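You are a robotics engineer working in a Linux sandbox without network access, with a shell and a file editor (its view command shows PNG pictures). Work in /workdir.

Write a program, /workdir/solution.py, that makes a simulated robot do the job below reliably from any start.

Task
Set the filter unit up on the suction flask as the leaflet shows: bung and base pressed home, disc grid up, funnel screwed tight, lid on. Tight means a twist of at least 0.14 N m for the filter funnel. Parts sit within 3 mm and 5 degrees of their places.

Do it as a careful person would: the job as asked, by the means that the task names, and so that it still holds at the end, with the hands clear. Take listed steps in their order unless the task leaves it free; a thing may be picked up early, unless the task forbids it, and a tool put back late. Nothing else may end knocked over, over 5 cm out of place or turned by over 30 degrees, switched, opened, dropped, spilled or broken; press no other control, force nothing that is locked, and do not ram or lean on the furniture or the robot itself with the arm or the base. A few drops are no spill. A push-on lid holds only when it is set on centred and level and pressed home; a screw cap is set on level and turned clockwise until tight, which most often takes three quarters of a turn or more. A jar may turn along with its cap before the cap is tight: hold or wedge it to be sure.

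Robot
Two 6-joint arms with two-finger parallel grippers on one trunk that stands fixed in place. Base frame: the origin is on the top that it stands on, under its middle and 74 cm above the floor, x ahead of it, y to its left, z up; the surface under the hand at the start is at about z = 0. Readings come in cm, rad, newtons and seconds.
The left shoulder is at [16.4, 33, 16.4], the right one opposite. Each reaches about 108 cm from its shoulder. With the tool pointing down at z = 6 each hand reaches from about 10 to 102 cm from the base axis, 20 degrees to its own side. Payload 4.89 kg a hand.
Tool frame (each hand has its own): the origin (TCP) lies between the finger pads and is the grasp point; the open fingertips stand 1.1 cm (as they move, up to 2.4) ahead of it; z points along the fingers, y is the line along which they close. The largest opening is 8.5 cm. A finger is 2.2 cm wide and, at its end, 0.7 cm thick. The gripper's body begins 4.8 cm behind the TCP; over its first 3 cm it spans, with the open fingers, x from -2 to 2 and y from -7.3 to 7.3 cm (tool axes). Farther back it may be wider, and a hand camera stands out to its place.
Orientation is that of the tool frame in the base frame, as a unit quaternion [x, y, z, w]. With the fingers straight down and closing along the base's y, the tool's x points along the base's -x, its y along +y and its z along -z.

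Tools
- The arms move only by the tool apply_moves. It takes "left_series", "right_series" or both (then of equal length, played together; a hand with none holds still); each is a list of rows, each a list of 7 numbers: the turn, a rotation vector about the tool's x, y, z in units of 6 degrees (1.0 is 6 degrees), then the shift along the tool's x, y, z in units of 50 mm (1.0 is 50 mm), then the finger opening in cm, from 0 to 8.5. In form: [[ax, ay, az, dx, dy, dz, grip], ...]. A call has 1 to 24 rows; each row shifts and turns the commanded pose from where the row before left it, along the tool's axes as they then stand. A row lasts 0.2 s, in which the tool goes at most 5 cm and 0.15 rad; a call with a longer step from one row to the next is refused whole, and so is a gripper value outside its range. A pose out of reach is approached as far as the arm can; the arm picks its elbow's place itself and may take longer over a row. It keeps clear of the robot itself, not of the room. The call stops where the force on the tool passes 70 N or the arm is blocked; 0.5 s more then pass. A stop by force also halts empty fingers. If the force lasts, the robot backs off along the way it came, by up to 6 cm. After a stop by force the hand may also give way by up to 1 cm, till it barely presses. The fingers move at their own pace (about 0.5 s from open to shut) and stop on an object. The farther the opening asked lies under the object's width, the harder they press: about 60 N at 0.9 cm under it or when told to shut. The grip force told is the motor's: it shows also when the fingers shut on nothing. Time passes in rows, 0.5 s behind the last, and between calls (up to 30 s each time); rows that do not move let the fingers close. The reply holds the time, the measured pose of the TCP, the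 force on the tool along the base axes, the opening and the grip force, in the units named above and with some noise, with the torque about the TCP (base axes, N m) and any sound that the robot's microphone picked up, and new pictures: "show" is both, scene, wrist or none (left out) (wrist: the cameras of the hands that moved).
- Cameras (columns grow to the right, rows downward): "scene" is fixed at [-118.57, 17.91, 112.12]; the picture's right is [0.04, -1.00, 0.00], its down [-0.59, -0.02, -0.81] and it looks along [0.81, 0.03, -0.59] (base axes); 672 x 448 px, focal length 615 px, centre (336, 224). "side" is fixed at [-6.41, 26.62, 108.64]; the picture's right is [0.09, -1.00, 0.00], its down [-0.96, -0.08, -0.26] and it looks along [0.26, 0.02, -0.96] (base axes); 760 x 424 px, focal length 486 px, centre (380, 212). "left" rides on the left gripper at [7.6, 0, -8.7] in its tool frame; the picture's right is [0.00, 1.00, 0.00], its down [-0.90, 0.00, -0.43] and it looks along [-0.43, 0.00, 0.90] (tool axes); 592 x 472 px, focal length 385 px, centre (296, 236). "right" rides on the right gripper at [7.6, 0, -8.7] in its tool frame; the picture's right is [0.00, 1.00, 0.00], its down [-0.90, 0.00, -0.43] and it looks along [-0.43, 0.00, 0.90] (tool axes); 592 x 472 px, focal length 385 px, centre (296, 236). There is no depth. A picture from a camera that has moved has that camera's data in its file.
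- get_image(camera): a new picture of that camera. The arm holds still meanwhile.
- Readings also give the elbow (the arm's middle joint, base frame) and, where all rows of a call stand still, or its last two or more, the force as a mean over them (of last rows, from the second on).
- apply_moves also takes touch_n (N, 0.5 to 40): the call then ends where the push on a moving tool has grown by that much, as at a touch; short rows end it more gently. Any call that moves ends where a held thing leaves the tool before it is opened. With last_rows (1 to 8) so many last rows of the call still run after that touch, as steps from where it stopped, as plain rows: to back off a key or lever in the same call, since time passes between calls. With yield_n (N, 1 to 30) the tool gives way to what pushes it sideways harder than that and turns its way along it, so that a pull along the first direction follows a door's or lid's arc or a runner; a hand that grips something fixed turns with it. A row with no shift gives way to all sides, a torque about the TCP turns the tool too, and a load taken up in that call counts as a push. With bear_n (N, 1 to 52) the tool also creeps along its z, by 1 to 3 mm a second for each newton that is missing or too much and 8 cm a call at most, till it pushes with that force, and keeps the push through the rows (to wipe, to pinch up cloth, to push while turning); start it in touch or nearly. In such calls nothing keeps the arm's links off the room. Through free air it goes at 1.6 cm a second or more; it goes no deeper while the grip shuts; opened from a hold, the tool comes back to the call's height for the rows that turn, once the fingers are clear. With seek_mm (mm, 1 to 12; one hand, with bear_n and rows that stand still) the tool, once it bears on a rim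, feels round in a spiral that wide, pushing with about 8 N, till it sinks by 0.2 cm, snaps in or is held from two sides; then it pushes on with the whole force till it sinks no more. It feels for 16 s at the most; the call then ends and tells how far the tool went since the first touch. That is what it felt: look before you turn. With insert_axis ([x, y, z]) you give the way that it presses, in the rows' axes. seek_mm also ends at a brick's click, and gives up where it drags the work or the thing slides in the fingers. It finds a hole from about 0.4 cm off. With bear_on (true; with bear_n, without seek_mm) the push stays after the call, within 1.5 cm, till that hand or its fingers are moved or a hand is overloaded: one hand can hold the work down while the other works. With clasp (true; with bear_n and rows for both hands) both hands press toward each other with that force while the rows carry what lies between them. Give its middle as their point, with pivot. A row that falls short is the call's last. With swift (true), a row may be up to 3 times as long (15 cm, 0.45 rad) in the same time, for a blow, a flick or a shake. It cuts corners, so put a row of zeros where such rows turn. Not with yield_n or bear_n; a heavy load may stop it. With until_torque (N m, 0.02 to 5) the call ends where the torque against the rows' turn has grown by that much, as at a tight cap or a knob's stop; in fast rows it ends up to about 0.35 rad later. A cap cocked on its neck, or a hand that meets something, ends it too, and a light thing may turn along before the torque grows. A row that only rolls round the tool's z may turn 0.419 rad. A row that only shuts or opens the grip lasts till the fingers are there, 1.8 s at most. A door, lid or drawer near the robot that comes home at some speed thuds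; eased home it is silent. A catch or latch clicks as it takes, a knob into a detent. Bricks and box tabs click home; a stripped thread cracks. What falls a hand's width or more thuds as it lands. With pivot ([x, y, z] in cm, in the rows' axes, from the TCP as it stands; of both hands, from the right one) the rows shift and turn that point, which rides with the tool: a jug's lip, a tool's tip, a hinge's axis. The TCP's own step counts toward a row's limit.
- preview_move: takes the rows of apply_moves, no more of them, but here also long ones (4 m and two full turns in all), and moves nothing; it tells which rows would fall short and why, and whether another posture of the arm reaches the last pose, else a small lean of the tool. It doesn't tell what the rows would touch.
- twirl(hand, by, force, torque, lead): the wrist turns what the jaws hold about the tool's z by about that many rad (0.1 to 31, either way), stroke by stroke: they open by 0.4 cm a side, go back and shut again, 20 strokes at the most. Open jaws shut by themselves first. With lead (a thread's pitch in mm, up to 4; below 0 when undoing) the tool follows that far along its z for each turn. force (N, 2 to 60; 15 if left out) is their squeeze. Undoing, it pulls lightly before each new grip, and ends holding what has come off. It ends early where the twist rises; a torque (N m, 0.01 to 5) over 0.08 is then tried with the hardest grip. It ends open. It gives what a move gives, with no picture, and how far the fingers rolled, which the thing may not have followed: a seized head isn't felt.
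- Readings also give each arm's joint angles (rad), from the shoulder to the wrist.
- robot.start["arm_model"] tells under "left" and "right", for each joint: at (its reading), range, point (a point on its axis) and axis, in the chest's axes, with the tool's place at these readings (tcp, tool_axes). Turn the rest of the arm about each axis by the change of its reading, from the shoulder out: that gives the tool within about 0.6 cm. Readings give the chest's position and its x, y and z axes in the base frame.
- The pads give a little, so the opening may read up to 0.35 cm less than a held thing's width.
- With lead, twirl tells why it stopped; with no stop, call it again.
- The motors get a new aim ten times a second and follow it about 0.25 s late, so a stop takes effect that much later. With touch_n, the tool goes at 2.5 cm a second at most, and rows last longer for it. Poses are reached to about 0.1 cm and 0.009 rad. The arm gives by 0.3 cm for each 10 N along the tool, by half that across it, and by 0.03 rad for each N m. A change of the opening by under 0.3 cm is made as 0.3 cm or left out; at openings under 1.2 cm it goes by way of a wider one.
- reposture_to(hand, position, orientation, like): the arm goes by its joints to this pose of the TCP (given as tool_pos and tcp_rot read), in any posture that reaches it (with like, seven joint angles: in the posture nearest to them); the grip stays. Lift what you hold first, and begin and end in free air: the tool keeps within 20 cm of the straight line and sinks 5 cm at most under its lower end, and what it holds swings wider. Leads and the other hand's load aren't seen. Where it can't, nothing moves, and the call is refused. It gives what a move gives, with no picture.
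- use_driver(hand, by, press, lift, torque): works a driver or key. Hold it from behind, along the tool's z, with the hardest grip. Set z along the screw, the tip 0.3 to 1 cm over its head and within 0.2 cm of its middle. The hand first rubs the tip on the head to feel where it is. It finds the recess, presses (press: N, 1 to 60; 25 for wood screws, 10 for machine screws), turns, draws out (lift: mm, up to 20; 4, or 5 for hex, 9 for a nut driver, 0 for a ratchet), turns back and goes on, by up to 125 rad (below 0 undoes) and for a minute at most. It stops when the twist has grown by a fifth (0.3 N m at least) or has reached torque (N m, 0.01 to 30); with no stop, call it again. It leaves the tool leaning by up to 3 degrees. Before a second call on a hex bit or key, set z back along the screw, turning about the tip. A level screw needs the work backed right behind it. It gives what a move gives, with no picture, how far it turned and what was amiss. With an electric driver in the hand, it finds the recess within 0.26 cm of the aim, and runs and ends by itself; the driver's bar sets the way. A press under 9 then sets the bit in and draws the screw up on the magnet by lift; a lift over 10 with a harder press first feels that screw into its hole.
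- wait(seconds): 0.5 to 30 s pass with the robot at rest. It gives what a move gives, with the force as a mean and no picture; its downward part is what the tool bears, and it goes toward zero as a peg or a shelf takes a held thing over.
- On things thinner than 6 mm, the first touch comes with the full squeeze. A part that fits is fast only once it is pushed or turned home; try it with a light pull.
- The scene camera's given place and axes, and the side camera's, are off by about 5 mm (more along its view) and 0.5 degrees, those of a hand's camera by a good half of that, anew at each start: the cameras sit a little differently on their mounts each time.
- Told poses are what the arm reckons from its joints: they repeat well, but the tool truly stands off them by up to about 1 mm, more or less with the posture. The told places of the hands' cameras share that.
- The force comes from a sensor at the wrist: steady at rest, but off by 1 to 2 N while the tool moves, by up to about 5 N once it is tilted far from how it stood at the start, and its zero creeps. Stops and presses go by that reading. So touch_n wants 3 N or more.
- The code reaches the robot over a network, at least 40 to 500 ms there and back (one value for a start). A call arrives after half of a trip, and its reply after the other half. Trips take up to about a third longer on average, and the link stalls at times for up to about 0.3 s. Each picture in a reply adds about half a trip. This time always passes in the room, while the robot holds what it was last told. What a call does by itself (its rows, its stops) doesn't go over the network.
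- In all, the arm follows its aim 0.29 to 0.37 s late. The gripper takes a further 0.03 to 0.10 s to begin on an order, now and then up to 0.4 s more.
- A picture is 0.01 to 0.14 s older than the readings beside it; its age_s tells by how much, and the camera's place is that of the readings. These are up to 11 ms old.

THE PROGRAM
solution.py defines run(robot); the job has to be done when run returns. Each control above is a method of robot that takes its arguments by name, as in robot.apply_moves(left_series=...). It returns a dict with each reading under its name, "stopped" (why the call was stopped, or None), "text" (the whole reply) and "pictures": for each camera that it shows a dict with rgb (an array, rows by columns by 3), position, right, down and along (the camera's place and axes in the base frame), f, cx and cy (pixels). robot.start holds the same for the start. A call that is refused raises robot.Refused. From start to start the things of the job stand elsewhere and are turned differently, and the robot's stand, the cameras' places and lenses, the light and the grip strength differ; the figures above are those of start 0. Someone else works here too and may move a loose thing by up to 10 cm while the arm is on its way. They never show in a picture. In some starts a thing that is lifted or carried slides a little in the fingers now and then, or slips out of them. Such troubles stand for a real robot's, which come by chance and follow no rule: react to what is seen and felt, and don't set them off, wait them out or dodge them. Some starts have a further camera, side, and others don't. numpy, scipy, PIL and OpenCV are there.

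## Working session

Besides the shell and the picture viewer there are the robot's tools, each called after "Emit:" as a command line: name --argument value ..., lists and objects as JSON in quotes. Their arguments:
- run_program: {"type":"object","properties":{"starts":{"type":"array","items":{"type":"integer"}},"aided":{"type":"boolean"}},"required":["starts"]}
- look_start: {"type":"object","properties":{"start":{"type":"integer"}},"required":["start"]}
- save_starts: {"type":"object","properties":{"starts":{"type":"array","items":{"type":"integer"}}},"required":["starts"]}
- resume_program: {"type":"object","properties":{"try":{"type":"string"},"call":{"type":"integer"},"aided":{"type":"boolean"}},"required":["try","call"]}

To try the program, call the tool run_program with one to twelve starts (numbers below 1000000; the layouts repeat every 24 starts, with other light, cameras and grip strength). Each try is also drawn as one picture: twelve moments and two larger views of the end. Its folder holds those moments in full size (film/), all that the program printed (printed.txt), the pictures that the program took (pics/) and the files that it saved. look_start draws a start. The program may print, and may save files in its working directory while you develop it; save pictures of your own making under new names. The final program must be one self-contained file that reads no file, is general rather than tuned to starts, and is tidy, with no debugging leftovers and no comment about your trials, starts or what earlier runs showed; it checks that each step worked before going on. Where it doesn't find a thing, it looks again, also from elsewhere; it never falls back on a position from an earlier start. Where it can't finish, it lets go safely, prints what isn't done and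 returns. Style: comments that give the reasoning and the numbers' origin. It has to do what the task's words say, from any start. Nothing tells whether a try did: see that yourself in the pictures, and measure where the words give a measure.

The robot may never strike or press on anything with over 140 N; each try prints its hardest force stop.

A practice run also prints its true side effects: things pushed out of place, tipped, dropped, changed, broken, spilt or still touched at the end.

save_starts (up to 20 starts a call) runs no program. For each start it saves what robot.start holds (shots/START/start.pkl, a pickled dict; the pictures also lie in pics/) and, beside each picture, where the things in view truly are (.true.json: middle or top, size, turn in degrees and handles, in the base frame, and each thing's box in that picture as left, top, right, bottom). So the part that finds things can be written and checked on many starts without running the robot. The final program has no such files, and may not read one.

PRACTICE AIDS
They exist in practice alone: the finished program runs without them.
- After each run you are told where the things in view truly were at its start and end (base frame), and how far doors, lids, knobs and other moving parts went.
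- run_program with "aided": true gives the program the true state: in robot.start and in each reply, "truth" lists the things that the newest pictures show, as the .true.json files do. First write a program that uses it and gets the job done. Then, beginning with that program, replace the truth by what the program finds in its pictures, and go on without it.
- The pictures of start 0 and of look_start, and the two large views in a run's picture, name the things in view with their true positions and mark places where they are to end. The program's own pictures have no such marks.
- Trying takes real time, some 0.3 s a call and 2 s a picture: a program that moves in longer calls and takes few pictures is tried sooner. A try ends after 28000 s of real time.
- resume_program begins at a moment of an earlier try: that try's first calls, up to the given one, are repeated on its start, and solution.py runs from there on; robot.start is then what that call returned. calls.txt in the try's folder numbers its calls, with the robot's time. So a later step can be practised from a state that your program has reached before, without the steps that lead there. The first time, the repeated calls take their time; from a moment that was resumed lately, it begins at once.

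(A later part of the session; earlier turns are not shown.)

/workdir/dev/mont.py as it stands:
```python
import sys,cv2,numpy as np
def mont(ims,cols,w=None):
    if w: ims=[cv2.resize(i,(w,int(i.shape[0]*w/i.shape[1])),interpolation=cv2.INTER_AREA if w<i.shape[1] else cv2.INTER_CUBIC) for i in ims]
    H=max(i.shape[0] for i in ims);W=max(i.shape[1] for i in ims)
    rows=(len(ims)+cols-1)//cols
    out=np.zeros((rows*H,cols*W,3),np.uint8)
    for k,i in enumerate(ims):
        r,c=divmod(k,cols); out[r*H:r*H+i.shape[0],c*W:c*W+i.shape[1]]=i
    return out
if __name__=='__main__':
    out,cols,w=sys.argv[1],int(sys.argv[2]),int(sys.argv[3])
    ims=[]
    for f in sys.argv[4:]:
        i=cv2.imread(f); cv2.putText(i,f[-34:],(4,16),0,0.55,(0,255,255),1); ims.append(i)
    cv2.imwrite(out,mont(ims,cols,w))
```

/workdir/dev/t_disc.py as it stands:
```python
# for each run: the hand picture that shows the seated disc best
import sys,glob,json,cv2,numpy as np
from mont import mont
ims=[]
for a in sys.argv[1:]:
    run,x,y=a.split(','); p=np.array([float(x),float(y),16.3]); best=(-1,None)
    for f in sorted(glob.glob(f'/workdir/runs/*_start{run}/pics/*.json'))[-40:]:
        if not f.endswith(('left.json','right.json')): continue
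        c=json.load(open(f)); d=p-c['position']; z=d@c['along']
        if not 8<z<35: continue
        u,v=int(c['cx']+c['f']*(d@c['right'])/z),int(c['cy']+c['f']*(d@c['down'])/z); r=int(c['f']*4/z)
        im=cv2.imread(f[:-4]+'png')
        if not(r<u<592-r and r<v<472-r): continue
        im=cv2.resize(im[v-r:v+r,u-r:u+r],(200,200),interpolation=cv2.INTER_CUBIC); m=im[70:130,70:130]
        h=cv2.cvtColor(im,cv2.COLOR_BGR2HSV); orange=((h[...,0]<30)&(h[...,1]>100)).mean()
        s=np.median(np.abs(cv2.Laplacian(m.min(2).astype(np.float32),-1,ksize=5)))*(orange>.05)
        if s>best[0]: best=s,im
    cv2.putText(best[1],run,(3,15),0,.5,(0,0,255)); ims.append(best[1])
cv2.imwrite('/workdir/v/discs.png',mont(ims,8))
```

```bash
cd /workdir && python3 - <<'E'
L=[l.split() for l in open('runs/075_start1025/calls.txt') if l[0].isdigit()]
t0=0;o=[]
for l in L:
    t=float(l[1]); o.append(f"{l[0]}{'i' if l[3]=='get_image' else 'm'}{t-t0:.1f}"); t0=t
print(' '.join(o[85:265]))
E
sed -n 2535,2569p solution.py
```

```text
86m1.6 87i0.4 88m7.9 89m2.5 90i0.4 91m1.7 92i0.5 93m2.0 94i0.3 95i2.7 96i0.7 97i5.6 98i0.6 99m32.9 100m5.9 101i0.4 102m2.4 103m1.9 104i0.4 105m1.7 106m4.8 107m1.7 108m2.5 109m2.3 110i0.7 111m2.3 112m1.6 113m1.8 114m5.8 115m2.0 116m4.3 117i0.5 118m1.9 119i0.4 120m2.0 121i0.4 122m5.0 123i0.5 124m1.8 125i0.4 126m2.0 127i0.4 128i2.4 129i0.7 130m6.2 131m3.2 132i0.6 133m3.5 134i0.4 135m15.0 136m2.8 137i0.4 138m2.6 139m1.6 140i0.6 141m1.7 142m4.7 143m1.4 144m2.0 145m1.4 146m2.4 147m2.6 148m1.9 149m2.6 150m9.1 151i0.4 152m2.1 153m1.7 154i0.4 155m1.8 156m4.7 157m1.4 158m2.6 159m2.2 160i0.7 161m7.7 162m4.6 163m1.5 164m5.9 165m2.9 166m1.8 167m2.5 168m5.5 169i0.4 170m2.3 171m1.8 172i0.4 173m1.8 174m4.9 175m1.7 176m1.9 177m2.2 178i0.8 179m6.3 180i0.4 181m2.4 182i0.4 183m2.8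 184i0.4 185m2.3 186i0.4 187m2.6 188m1.4 189m1.5 190m4.5 191i0.4 192m2.3 193m2.4 194m2.6 195m3.5 196i0.5 197m2.8 198m4.3 199m2.2 200m3.1 201m2.2 202m1.7 203m2.8 204m3.1 205m5.9 206m5.9 207m2.5 208i0.3 209m2.5 210m1.8 211i0.4 212m1.8 213m4.6 214m1.8 215m2.7 216m2.2 217i0.7 218m6.8 219m5.4 220i0.4 221m3.5 222i0.4 223m2.6 224i0.4 225m2.7 226i0.4 227m2.7 228m1.4 229m1.5 230m5.9 231m5.8 232m2.2 233i0.4 234m2.8 235m2.4 236m2.5 237m1.5 238m4.5 239i0.3 240m3.3 241m3.8 242m2.2 243m2.1 244m2.2 245m1.6 246m2.7 247m4.3 248m3.0 249i0.4 250m2.1 251m1.9 252i0.4 253m1.7 254m4.7 255m1.4 256m2.1 257m2.4 258i0.6 259m3.6 260i0.4 261m2.2 262i0.5 263m2.1 264i0.4 265m2.8
            ways = max((planner.ways(hand, hold, pose, HOVER, False) for hand in HANDS),
                       key=lambda ways: len(ways) - 3 * ways[0].cost if ways else -99)
            if ways:
                self.place.park(OTHER[ways[0].hand], planner.work)
                return ways
        self.make_room()
        raise Setback("no hand gets at it from above")

    def press_home(self, part):
        place, rig, seat = self.place, self.rig, SEATS[part]
        # The fingertips bear on the bung beside its hole, and on the floor of the base's recess.
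        # Close by its own shoulder the hand has to lean.
        face = {BUNG: 2.7, BASE: 7.8}[part]
        way = self.go_to(self.over(part, [Hold(1.2 - PLAY, face, 0.0, 0.4, lean * DEG)
                                          for lean in (0, -10, 10, -20, 20)]))
        hand = way.hand
        self.expect_seated(part, [place.look(hand)])
        rig.straight(hand, shift(apply(place.poses[part], face * Z) + (1.2 - face) * Z) @ way.tool, 1.0)
        self.engaged[hand] = way.hold
        if not rig.feel(hand, -2.2 * Z, 0.1, TOUCH):
            raise Setback("it is not under the fingers")
        down = (-Z @ rig.pose(hand)[:3, :3]).tolist()
        # It goes home by a mere millimetre, so the snap is the surer sign.
        for force in (PRESS, PRESS + 2):
            rig.rest(hand, 6, bear_n=force / 2, insert_axis=down)     # built up in one go, the push overshoots
            rig.rest(hand, 10, bear_n=force, insert_axis=down)
            rig.rest(hand, 6, bear_n=3.0, insert_axis=down)
            if rig.snaps:
                break
        tips = apply(rig.pose(hand), np.outer([-0.7, 0.7], X) + fingertip(rig.opening(hand)) * Z)
        proud = tips[:, 2].min() - face - seat.home
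        self.let_go(hand)
        if proud > (0.3 if rig.snaps else 0.15):
            raise Setback(f"it still stands {10 * proud:.0f} mm proud")
```

View /workdir/runs/075_start1025/film.png

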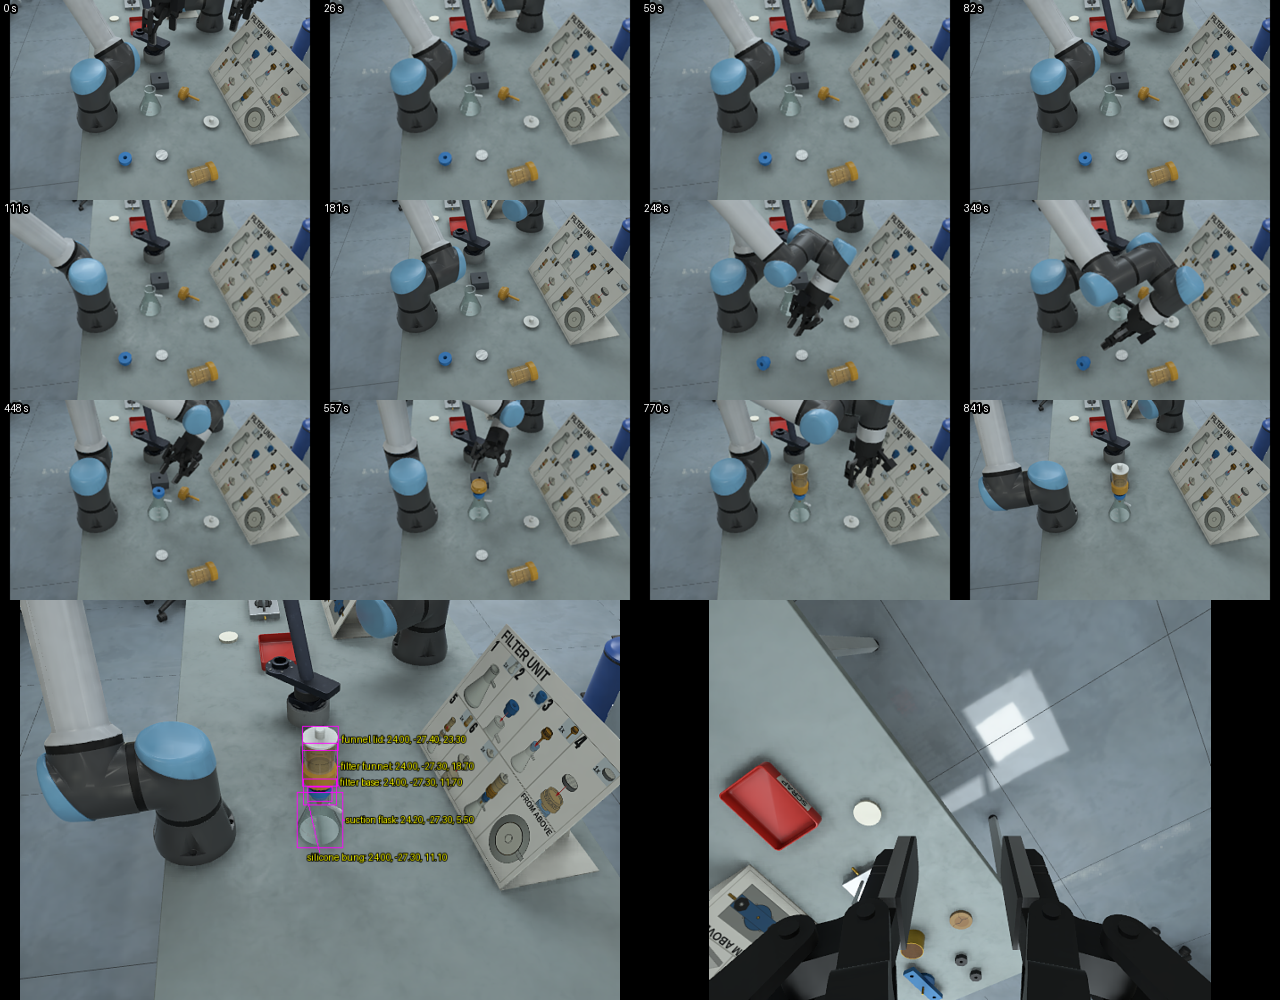

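```bash
cd /workdir && cat > solution.py <<'E'
def run(robot):
    print("\n".join(l for l in robot.start["text"].split("\n") if not l.startswith(("left_", "chest"))))
E
```

```text
(no output)
```

Emit:
resume_program --try "075_start1025" --call 243

```text
start 1025: the program ran to its end; ended at 578 s after 0 calls; force stops 1, the hardest at 91 N; side effects: wj filter base is still touched; picture: runs/077_start1025/film.png
truly, at the start (base frame, cm): suction flask middle [19.5, -26.9, 5.5], turned 23.0 degrees; filter disc middle [35.4, -41.2, 0.5], turned 131.0 degrees; funnel lid middle [41.3, -18.6, 1.3], turned -93.0 degrees; silicone bung middle [27.3, -50.0, 1.4], turned 68.0 degrees; filter base middle [28.7, -13.9, 2.8], turned 5.0 degrees; filter funnel middle [50.0, -40.2, 2.8], turned -124.0 degrees; filter leaflet middle [47.0, 1.6, 13.3], turned -40.0 degrees; stem holder middle [13.1, -13.1, 1.8], turned -45.0 degrees
truly, at the end (base frame, cm): suction flask middle [23.6, -27.0, 5.5], turned 23.0 degrees; filter disc middle [35.4, -41.2, 0.5], turned 131.0 degrees; funnel lid middle [41.3, -18.6, 1.3], turned -93.0 degrees; silicone bung middle [23.4, -27.1, 11.1], turned 90.0 degrees; filter base middle [23.4, -27.1, 11.7], turned 93.0 degrees; filter funnel middle [50.0, -40.2, 2.8], turned -124.0 degrees; stem holder middle [13.1, -13.1, 1.8], turned -45.0 degrees; filter leaflet middle [47.0, 1.6, 13.3], turned -40.0 degrees
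time: 577.6
right_tool_pos: [23.6, -27.19, 17.86]
right_tcp_rot: [0.966, 0.26, -0.004, -0.002]
right_force: [-0.3, 1.2, 2.2]
right_mean force: [-10.37, -2.02, 42.83]
right_moment: [-0.01, 0.04, -0.01]
right_opening: 1.17
right_gripper_force: 0.0
right_joint angles: [0.077, -0.787, 0.0, 2.466, 1.672, 1.569, 2.691]
right_elbow: [-24.01, -43.59, 46.4]
right joints allow a turn about the tool's z of: [0.349, -5.76]
heard: snap
stops so far: 1, the hardest at 91 N
stopped in row 6 (right hand): the force on the tool passed its limit at 91 N (the readings are from after the stop); the commanded pose is now the measured one
```

```bash
cd /workdir && cp v/solution_073.py solution.py
```

```text
(no output)
```

```bash
cd /workdir && cmp solution.py v/solution_073.py
```

```text
(no output)
```

Emit:
run_program --starts '[48002,120008,240017,360004,480013,600010,720021,840023]'

```text
start 48002: the program ran to its end; ended at 661 s after 313 calls; force stops 0; side effects: none; picture: runs/078_start48002/film.png
truly, at the start (base frame, cm): suction flask middle [24.7, -33.2, 5.5], turned 147.0 degrees; filter disc middle [42.6, -35.7, 0.5], turned 37.0 degrees; funnel lid middle [53.1, -32.6, 1.3], turned 41.0 degrees; silicone bung middle [20.3, -20.6, 1.4], turned -45.0 degrees; filter base middle [34.1, -15.5, 2.8], turned 6.0 degrees; filter funnel middle [35.5, -58.4, 2.8], turned -15.0 degrees; filter leaflet middle [52.8, -4.3, 13.3], turned -53.0 degrees; stem holder middle [13.1, -13.1, 1.8], turned -45.0 degrees
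truly, at the end (base frame, cm): suction flask middle [24.9, -32.9, 5.5], turned 97.0 degrees; funnel lid middle [24.9, -33.2, 23.3], turned 11.0 degrees; silicone bung middle [24.9, -33.2, 11.1], turned 47.0 degrees; filter base middle [24.9, -33.2, 11.7], turned 24.0 degrees; filter funnel middle [24.9, -33.2, 18.7], turned 140.0 degrees
The filter unit is set up.

start 120008: the program ran to its end; ended at 794 s after 372 calls; force stops 1, the hardest at 70 N; side effects: none; picture: runs/078_start120008/film.png
truly, at the start (base frame, cm): suction flask middle [20.6, -32.4, 5.5], turned -45.0 degrees; filter disc middle [-2.9, -23.8, 0.5], turned -111.0 degrees; funnel lid middle [44.2, -48.1, 1.3], turned -85.0 degrees; silicone bung middle [10.2, -26.3, 1.4], turned 23.0 degrees; filter base middle [17.4, -14.7, 2.8], turned -144.0 degrees; filter funnel middle [25.7, -50.7, 2.8], turned -175.0 degrees; filter leaflet middle [39.2, -6.4, 13.3], turned -55.0 degrees; green oxygen sensor middle [50.6, -59.1, 4.3], turned -45.0 degrees
truly, at the end (base frame, cm): suction flask middle [23.7, -29.5, 5.5], turned -66.0 degrees; filter disc middle [23.6, -29.3, 15.9], turned -97.0 degrees; funnel lid middle [23.7, -29.3, 23.3], turned -117.0 degrees; silicone bung middle [23.6, -29.3, 11.1], turned -2.0 degrees; filter base middle [23.6, -29.3, 11.7], turned 58.0 degrees; filter funnel middle [23.6, -29.3, 18.7], turned -133.0 degrees
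The filter unit is set up.

start 240017: the program ran to its end; ended at 988 s after 465 calls; force stops 0; side effects: none; picture: runs/078_start240017/film.png
truly, at the start (base frame, cm): suction flask middle [19.5, -26.9, 5.5], turned 23.0 degrees; filter disc middle [35.4, -41.2, 0.5], turned 131.0 degrees; funnel lid middle [41.3, -18.6, 1.3], turned -93.0 degrees; silicone bung middle [27.3, -50.0, 1.4], turned 68.0 degrees; filter base middle [28.7, -13.9, 2.8], turned 5.0 degrees; filter funnel middle [50.0, -40.2, 2.8], turned -124.0 degrees; filter leaflet middle [47.0, 1.6, 13.3], turned -40.0 degrees; stem holder middle [13.1, -13.1, 1.8], turned -45.0 degrees
truly, at the end (base frame, cm): suction flask middle [19.8, -27.0, 5.5], turned 19.0 degrees; filter disc middle [19.6, -27.1, 15.9], turned 179.0 degrees; funnel lid middle [19.6, -27.1, 23.3], turned -108.0 degrees; silicone bung middle [19.6, -27.1, 11.1], turned 95.0 degrees; filter base middle [19.6, -27.1, 11.7], turned 88.0 degrees; filter funnel middle [19.6, -27.1, 18.7], turned -101.0 degrees
Trouble with the disc: it slipped out of the fingers.
Trouble with the funnel: it slipped out of the fingers.
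Trouble with the funnel: it slipped out of the fingers.
The filter unit is set up.

start 360004: the program ran to its end; ended at 513 s after 283 calls; force stops 0; side effects: none; picture: runs/078_start360004/film.png
truly, at the start (base frame, cm): suction flask middle [69.6, 62.3, 5.5], turned -127.0 degrees; filter disc middle [52.0, 51.8, 0.5], turned 40.0 degrees; funnel lid middle [65.7, 28.3, 1.3], turned -75.0 degrees; silicone bung middle [63.7, 44.4, 1.4], turned -69.0 degrees; filter base middle [55.4, 17.6, 2.8], turned -116.0 degrees; filter funnel middle [37.8, 38.8, 2.8], turned -20.0 degrees; filter leaflet middle [38.3, 69.3, 13.3], turned 41.0 degrees
truly, at the end (base frame, cm): suction flask middle [70.1, 62.2, 5.5], turned -145.0 degrees; filter disc middle [70.3, 62.4, 15.9], turned -1.0 degrees; funnel lid middle [70.4, 62.3, 23.3], turned -60.0 degrees; silicone bung middle [70.3, 62.3, 11.1], turned -77.0 degrees; filter base middle [70.3, 62.3, 11.7], turned -117.0 degrees; filter funnel middle [70.3, 62.3, 18.7], turned 63.0 degrees
The filter unit is set up.

start 480013: the program ran to its end; ended at 719 s after 337 calls; force stops 0; side effects: none; picture: runs/078_start480013/film.png
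truly, at the start (base frame, cm): suction flask middle [37.0, -44.4, 5.5], turned 44.0 degrees; filter disc middle [23.5, -28.3, 0.5], turned 132.0 degrees; funnel lid middle [34.0, -26.7, 1.3], turned 43.0 degrees; silicone bung middle [52.8, -43.4, 1.4], turned 22.0 degrees; filter base middle [21.3, -40.1, 2.8], turned -20.0 degrees; filter funnel middle [14.7, -52.8, 2.8], turned -138.0 degrees
truly, at the end (base frame, cm): suction flask middle [37.5, -44.6, 5.5], turned 12.0 degrees; filter disc middle [37.3, -44.7, 15.9], turned -120.0 degrees; funnel lid middle [37.2, -44.6, 23.3], turned 15.0 degrees; silicone bung middle [37.2, -44.7, 11.1], turned -28.0 degrees; filter base middle [37.2, -44.7, 11.7], turned -7.0 degrees; filter funnel middle [37.2, -44.7, 18.7], turned 119.0 degrees
The filter unit is set up.

start 600010: the program ran to its end; ended at 1843 s after 954 calls; force stops 0; side effects: none; picture: runs/078_start600010/film.png
truly, at the start (base frame, cm): suction flask middle [33.8, -25.5, 5.5], turned 101.0 degrees; filter disc middle [18.9, -46.8, 0.5], turned -43.0 degrees; funnel lid middle [39.4, -56.1, 1.3], turned -169.0 degrees; silicone bung middle [12.3, -30.8, 1.4], turned -78.0 degrees; filter base middle [22.0, -13.0, 2.8], turned -52.0 degrees; filter funnel middle [25.7, -34.9, 2.8], turned 15.0 degrees
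truly, at the end (base frame, cm): suction flask middle [33.9, -25.4, 5.5], turned 98.0 degrees; filter disc middle [34.0, -25.7, 15.9], turned -173.0 degrees; funnel lid middle [33.9, -25.8, 23.3], turned -124.0 degrees; silicone bung middle [33.9, -25.7, 11.1], turned -54.0 degrees; filter base middle [33.9, -25.7, 11.7], turned 124.0 degrees; filter funnel middle [33.9, -25.7, 18.7], turned -140.0 degrees
Trouble with the bung: the flask is nowhere to be seen.
Trouble with the bung: the flask stands where no hand can work on it.
Trouble with the bung: the arm fell short of its aim.
The filter unit is set up.

start 720021: the program ran to its end; ended at 805 s after 400 calls; force stops 1, the hardest at 89 N; side effects: none; picture: runs/078_start720021/film.png
truly, at the start (base frame, cm): suction flask middle [35.0, -23.3, 5.5], turned 4.0 degrees; filter disc middle [24.4, -31.3, 0.5], turned 134.0 degrees; funnel lid middle [37.9, -37.4, 1.3], turned -33.0 degrees; silicone bung middle [28.6, -14.8, 1.4], turned 51.0 degrees; filter base middle [17.1, -35.4, 2.8], turned 140.0 degrees; filter funnel middle [40.9, -53.6, 2.8], turned 100.0 degrees; filter leaflet middle [48.3, -0.8, 13.3], turned -41.0 degrees
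truly, at the end (base frame, cm): suction flask middle [35.5, -23.2, 5.5], turned -7.0 degrees; filter disc middle [35.2, -23.1, 15.9], turned 32.0 degrees; funnel lid middle [35.3, -23.1, 23.3], turned -18.0 degrees; silicone bung middle [35.3, -23.2, 11.1], turned 19.0 degrees; filter base middle [35.3, -23.2, 11.7], turned -83.0 degrees; filter funnel middle [35.3, -23.2, 18.7], turned 38.0 degrees
Trouble with the funnel: it slipped out of the fingers.
Trouble with the funnel: it has swung round in the fingers.
Trouble with the funnel: it slipped out of the fingers.
The filter unit is set up.

start 840023: the program ran to its end; ended at 810 s after 382 calls; force stops 0; side effects: none; picture: runs/078_start840023/film.png
truly, at the start (base frame, cm): suction flask middle [38.7, -33.3, 5.5], turned -107.0 degrees; filter disc middle [40.3, -50.9, 0.5], turned -42.0 degrees; funnel lid middle [49.5, -42.7, 1.3], turned 125.0 degrees; silicone bung middle [59.5, -42.8, 1.4], turned -47.0 degrees; filter base middle [20.5, -44.3, 2.8], turned -150.0 degrees; filter funnel middle [46.6, -59.8, 2.8], turned -168.0 degrees; filter leaflet middle [43.4, -7.5, 13.3], turned -47.0 degrees
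truly, at the end (base frame, cm): suction flask middle [39.1, -33.1, 5.5], turned -141.0 degrees; filter disc middle [39.4, -33.0, 15.9], turned -55.0 degrees; funnel lid middle [39.3, -32.9, 23.3], turned 135.0 degrees; silicone bung middle [39.3, -32.9, 11.1], turned -70.0 degrees; filter base middle [39.3, -32.9, 11.7], turned -148.0 degrees; filter funnel middle [39.3, -32.9, 18.7], turned 105.0 degrees
Trouble with the disc: it slipped out of the fingers.
Trouble with the funnel: it slipped out of the fingers.
The filter unit is set up.
```

```bash
cd /workdir; cd dev; python3 t_disc.py 48002,24.9,-33.2 120008,23.6,-29.3 240017,19.6,-27.1 360004,70.3,62.4 480013,37.3,-44.7 600010,34.0,-25.7 720021,35.2,-23.1 840023,39.4,-33.0; cd ..; sed -n 1,75p runs/076_start1018/log.txt | cut -c1-220
```

```text
[0 0s] CHECKPOINT
[49 65s]   sightings [(0.07, 36, -57, 0), (0.06, 17, -80, 0), (0.05, 36, 6, 0)]
[49 65s] spot flask False 0  TRUE [33.8, -25.5, 5.5] y101.0 t0 z0.0
[101 135s]   sightings [(0.08, 93, -22, 0), (0.07, 35, 5, 0), (0.06, 37, -56, 0)]
[101 135s] spot flask False 0  TRUE [33.8, -25.5, 5.5] y101.0 t0 z0.0
[149 220s]   sightings [(0.13, 61, -67, 64)]
[149 220s] spot bung False 0  TRUE [12.3, -30.8, 1.4] y-78.0 t0 z0.0
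[149 255s]   sightings [(0.62, 22, -13, 90), (0.59, 22, -36, 0), (0.3, 26, -31, 90)]
[149 255s] spot base True 3 [ 22.1  -13.05   2.76] tilt 90.9 z 2.82 TRUE [22.0, -13.0, 2.8] y-52.0 t90 z0.0
[149 265s]   sightings [(0.64, 19, -46, 0), (0.41, 38, -56, 0), (0.31, 66, -10, 90)]
[149 265s] spot disc True 2 [ 19.2  -46.56   0.51] tilt 0.0 z 0.06 TRUE [18.9, -46.8, 0.5] y-43.0 t0 z0.0
[149 275s]   sightings [(0.28, 26, -34, 91), (0.2, 24, -35, 90), (0.17, 21, -10, 180)]
[149 275s] spot funnel False 2  TRUE [25.7, -34.9, 2.8] y15.0 t91 z-0.1
[149 289s]   sightings [(0.57, 39, -55, 0), (0.5, 93, -21, 143), (0.34, 18, -47, 141)]
[149 289s] spot lid True 2 [ 39.45 -55.75   1.32] tilt 0.0 z 0.02 TRUE [39.4, -56.1, 1.3] y-169.0 t0 z0.0
[149 290s] locate flask
[149 290s] search flask
[174 347s]   sightings [(0.26, 9, -3, 0)]
[174 347s] spot flask True 1 [ 9.94 -3.53  5.5 ] tilt 0.0 z 0.00 TRUE [33.8, -25.5, 5.5] y101.0 t0 z0.0
[174 347s] locate bung
[174 347s] search bung
[201 392s]   sightings [(0.81, 12, -30, 0), (0.0, 31, -18, 0), (0.0, 18, -8, 0)]
[201 405s] spot bung True 1 [ 12.55 -30.88   1.36] tilt 0.0 z 0.01 TRUE [12.3, -30.8, 1.4] y-78.0 t0 z0.0
[201 406s] pick_up bung
[204 420s] confirm bung True 1 m0.91 s0.91 n84 [ 12.32 -30.67   1.35] tilt 0.0 z -0.00 TRUE [12.3, -30.8, 1.4] y-78.0 t0 z0.0
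[207 423s] confirm bung True 1 m0.86 s0.86 n125 [ 12.36 -30.74   1.33] tilt 0.0 z -0.02 TRUE [12.3, -30.8, 1.4] y-78.0 t0 z0.0
[207 423s] grip way(right 30 c5.2) bung
[209 427s]   r {'touch_n': 6.0} n18 g6.0 [12.58, -29.98, 3.99] F [0.6, -0.9, 1.7] M [0.27, 0.06, -0.06] op 6.0 0.1 
[210 428s]   r {'touch_n': 6.0} n3 g6.0 [12.46, -30.27, 3.51] F [0.5, -1.2, 1.5] M [0.32, 0.03, -0.07] op 6.0 0.0 
[211 431s]   r {} n3 g3.5 [12.47, -30.25, 3.54] F [-0.2, -1.5, 5.8] M [0.26, 0.03, -0.07] op 3.84 20.6 
[212 434s] deliver right bung
[213 436s] hold bung ['0.36', '0.45'] 129 [-0.03 -0.    0.03 -0.03  0.52  0.02] [ 12.43 -30.67   4.29] tilt 0.6 z 2.94 TRUE [12.3, -30.8, 4.3] y-79.0 t0 z2.9
[217 451s] confirm flask False 1 m0.07 s0.07 n165 [ 9.19 -3.25  5.51] tilt 0.0 z 0.01 TRUE [33.8, -25.5, 5.5] y101.0 t0 z0.0
[217 451s] lose flask
[217 452s]   sightings [(0.08, -3, -6, 0), (0.08, 9, 0, 0), (0.05, 23, -7, 0)]
[217 452s] spot flask False 0  TRUE [33.8, -25.5, 5.5] y101.0 t0 z0.0
[217 452s] locate flask
[217 452s] search flask
[241 515s]   sightings [(0.06, -10, 1, 0), (0.03, -14, 0, 0)]
[287 648s]   sightings [(0.3, 33, -25, 0), (0.11, 50, -15, 0), (0.06, -22, -38, 0)]
[287 649s] spot flask True 1 [ 33.8  -25.71   5.5 ] tilt 0.0 z 0.00 TRUE [33.8, -25.5, 5.5] y101.0 t0 z0.0
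[289 659s] hold bung ['0.24', '0.53', '0.52'] 109 [ 0.01  0.   -0.    0.01  0.01 -0.01] [-20.3  -23.42  63.77] tilt 40.5 z 62.75 TRUE [-20.4, -23.5, 63.9] y19.0 t40 z61.2
[293 679s] confirm flask True 1 m0.40 s0.43 n183 [ 34.   -25.69   5.52] tilt 0.0 z 0.02 TRUE [33.8, -25.5, 5.5] y101.0 t0 z0.0
[294 682s] set_on right bung
[295 683s] hold bung ['0.52', '0.52'] 117 [ 0.   -0.    0.    0.01 -0.   -0.  ] [ 33.91 -25.63  15.21] tilt 0.5 z 13.86 TRUE [33.7, -25.6, 15.3] y-15.0 t0 z13.9
[297 687s] hold bung ['0.53', '0.55'] 114 [-0.   -0.    0.    0.01 -0.01 -0.  ] [ 34.06 -25.59  13.92] tilt 0.4 z 12.57 TRUE [33.9, -25.6, 14.0] y-15.0 t0 z12.6
[297 687s] confirm flask True 1 m0.39 s0.43 n223 [ 33.96 -25.67   5.51] tilt 0.0 z 0.01 TRUE [33.8, -25.5, 5.5] y101.0 t0 z0.0
[297 687s] confirm flask True 2 m0.42 s0.42 n406 [ 33.96 -25.67   5.54] tilt 0.0 z 0.04 TRUE [33.8, -25.5, 5.5] y101.0 t0 z0.0
[299 691s] hold bung ['0.73', '0.72'] 129 [ 0.02  0.01 -0.05 -0.04 -0.24  0.01] [ 33.98 -25.5   13.28] tilt 0.3 z 11.93 TRUE [33.8, -25.5, 13.3] y-15.0 t0 z12.0
[299 691s] confirm flask True 1 m0.40 s0.46 n213 [ 34.06 -25.68   5.58] tilt 0.0 z 0.08 TRUE [33.8, -25.5, 5.5] y101.0 t0 z0.0
[299 692s] confirm flask True 2 m0.43 s0.43 n438 [ 34.03 -25.69   5.55] tilt 0.0 z 0.05 TRUE [33.8, -25.5, 5.5] y101.0 t0 z0.0
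[303 702s]   r {'touch_n': 10.0} n24 g3.5 [32.99, -25.19, 13.36] F [1.7, -0.9, 0.9] M [0.19, 0.11, -0.08] op 4.05 31.4 ['st 18: TOUCH']
[304 703s] hold bung ['0.70', '0.69'] 134 [ 0.02  0.   -0.02 -0.01 -0.03  0.  ] [ 34.07 -25.65  11.28] tilt 0.5 z 9.93 TRUE [33.9, -25.7, 11.3] y-15.0 t0 z10.0
[304 703s]     PUT bung [-0.03 -0.06  9.99]
[304 703s] let_go right
[306 707s] press_home bung
[311 716s] inspect True bung 1 s0.85 n91 [ 34.08 -25.62  11.28] tilt 1.0 z 9.93 TRUE [33.9, -25.7, 11.2] y-15.0 t0 z9.8
[313 721s]   r {'touch_n': 4.0} n23 g1.2 [34.16, -25.61, 14.97] F [0.0, -0.7, 0.5] M [0.12, -0.01, 0.0] op 1.2 0.1 ['st 17: TOUCH']
[314 724s]   r {'bear_n': 25.0, 'insert_axis': [-0.003032246894949158, -0.007671684718376318, 0.9999659747873173]} n6 g1.2 [34.16, -25.59, 14.82] F [-5.7, 0.1, 24.3] M [0.19, 0.21, -0.03] op 1.2 0.1 ['heard: snap']
[315 729s]   r {'bear_n': 50.0, 'insert_axis': [-0.003032246894949158, -0.007671684718376318, 0.9999659747873173]} n10 g1.2 [34.19, -25.56, 14.81] F [-12.0, -0.2, 51.5] M [0.09, 0.48, -0.03] op 1.27 3.2 
[316 731s]   r {'bear_n': 3.0, 'insert_axis': [-0.003032246894949158, -0.007671684718376318, 0.9999659747873173]} n6 g1.2 [34.18, -25.59, 14.83] F [-0.9, -1.3, 2.8] M [0.16, 0.01, -0.02] op 1.2 0.1 
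[316 731s] let_go right
[318 735s] CHECKPOINT
[318 736s] pick_up base
[320 740s] confirm base True 1 m0.72 s0.72 n217 [ 22.19 -13.     2.75] tilt 91.0 z 2.83 TRUE [22.0, -13.0, 2.8] y-52.0 t90 z0.0
[323 743s] confirm base True 1 m0.78 s0.78 n265 [ 22.12 -12.98   2.75] tilt 90.6 z 2.79 TRUE [22.0, -13.0, 2.8] y-52.0 t90 z0.0
[323 743s] grip way(right 60 c3.0) base
[325 747s]   r {'touch_n': 6.0} n19 g7.3 [20.27, -10.49, 3.76] F [1.4, -0.7, 1.1] M [0.18, 0.21, -0.07] op 7.32 0.0 
[326 748s]   r {'touch_n': 6.0} n2 g7.3 [20.5, -10.7, 3.4] F [1.5, -0.7, 0.5] M [0.17, 0.2, -0.06] op 7.32 0.1 
[327 750s]   r {} n3 g4.8 [20.49, -10.72, 3.44] F [1.1, -1.9, 4.0] M [0.2, 0.16, -0.04] op 5.57 47.6 
[328 753s] deliver right base
[329 755s] hold base ['0.72', '0.69'] 260 [-0.13  0.    0.06  0.14  0.11 -0.24] [ 22.21 -12.92   5.74] tilt 90.9 z 5.81 TRUE [22.1, -13.0, 5.8] y124.0 t91 z3.0
[333 764s] confirm bung True 1 m0.81 s0.81 n85 [ 34.05 -25.68  11.04] tilt 0.0 z 9.69 TRUE [33.9, -25.7, 11.1] y-15.0 t0 z9.7
[334 767s] set_on right base
[335 768s] hold base ['0.66', '0.65'] 263 [ 0.03  0.   -0.09 -0.06 -0.3   0.1 ] [ 34.07 -25.69  19.55] tilt 0.3 z 15.45 TRUE [34.1, -25.8, 19.5] y-80.0 t0 z15.4
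```

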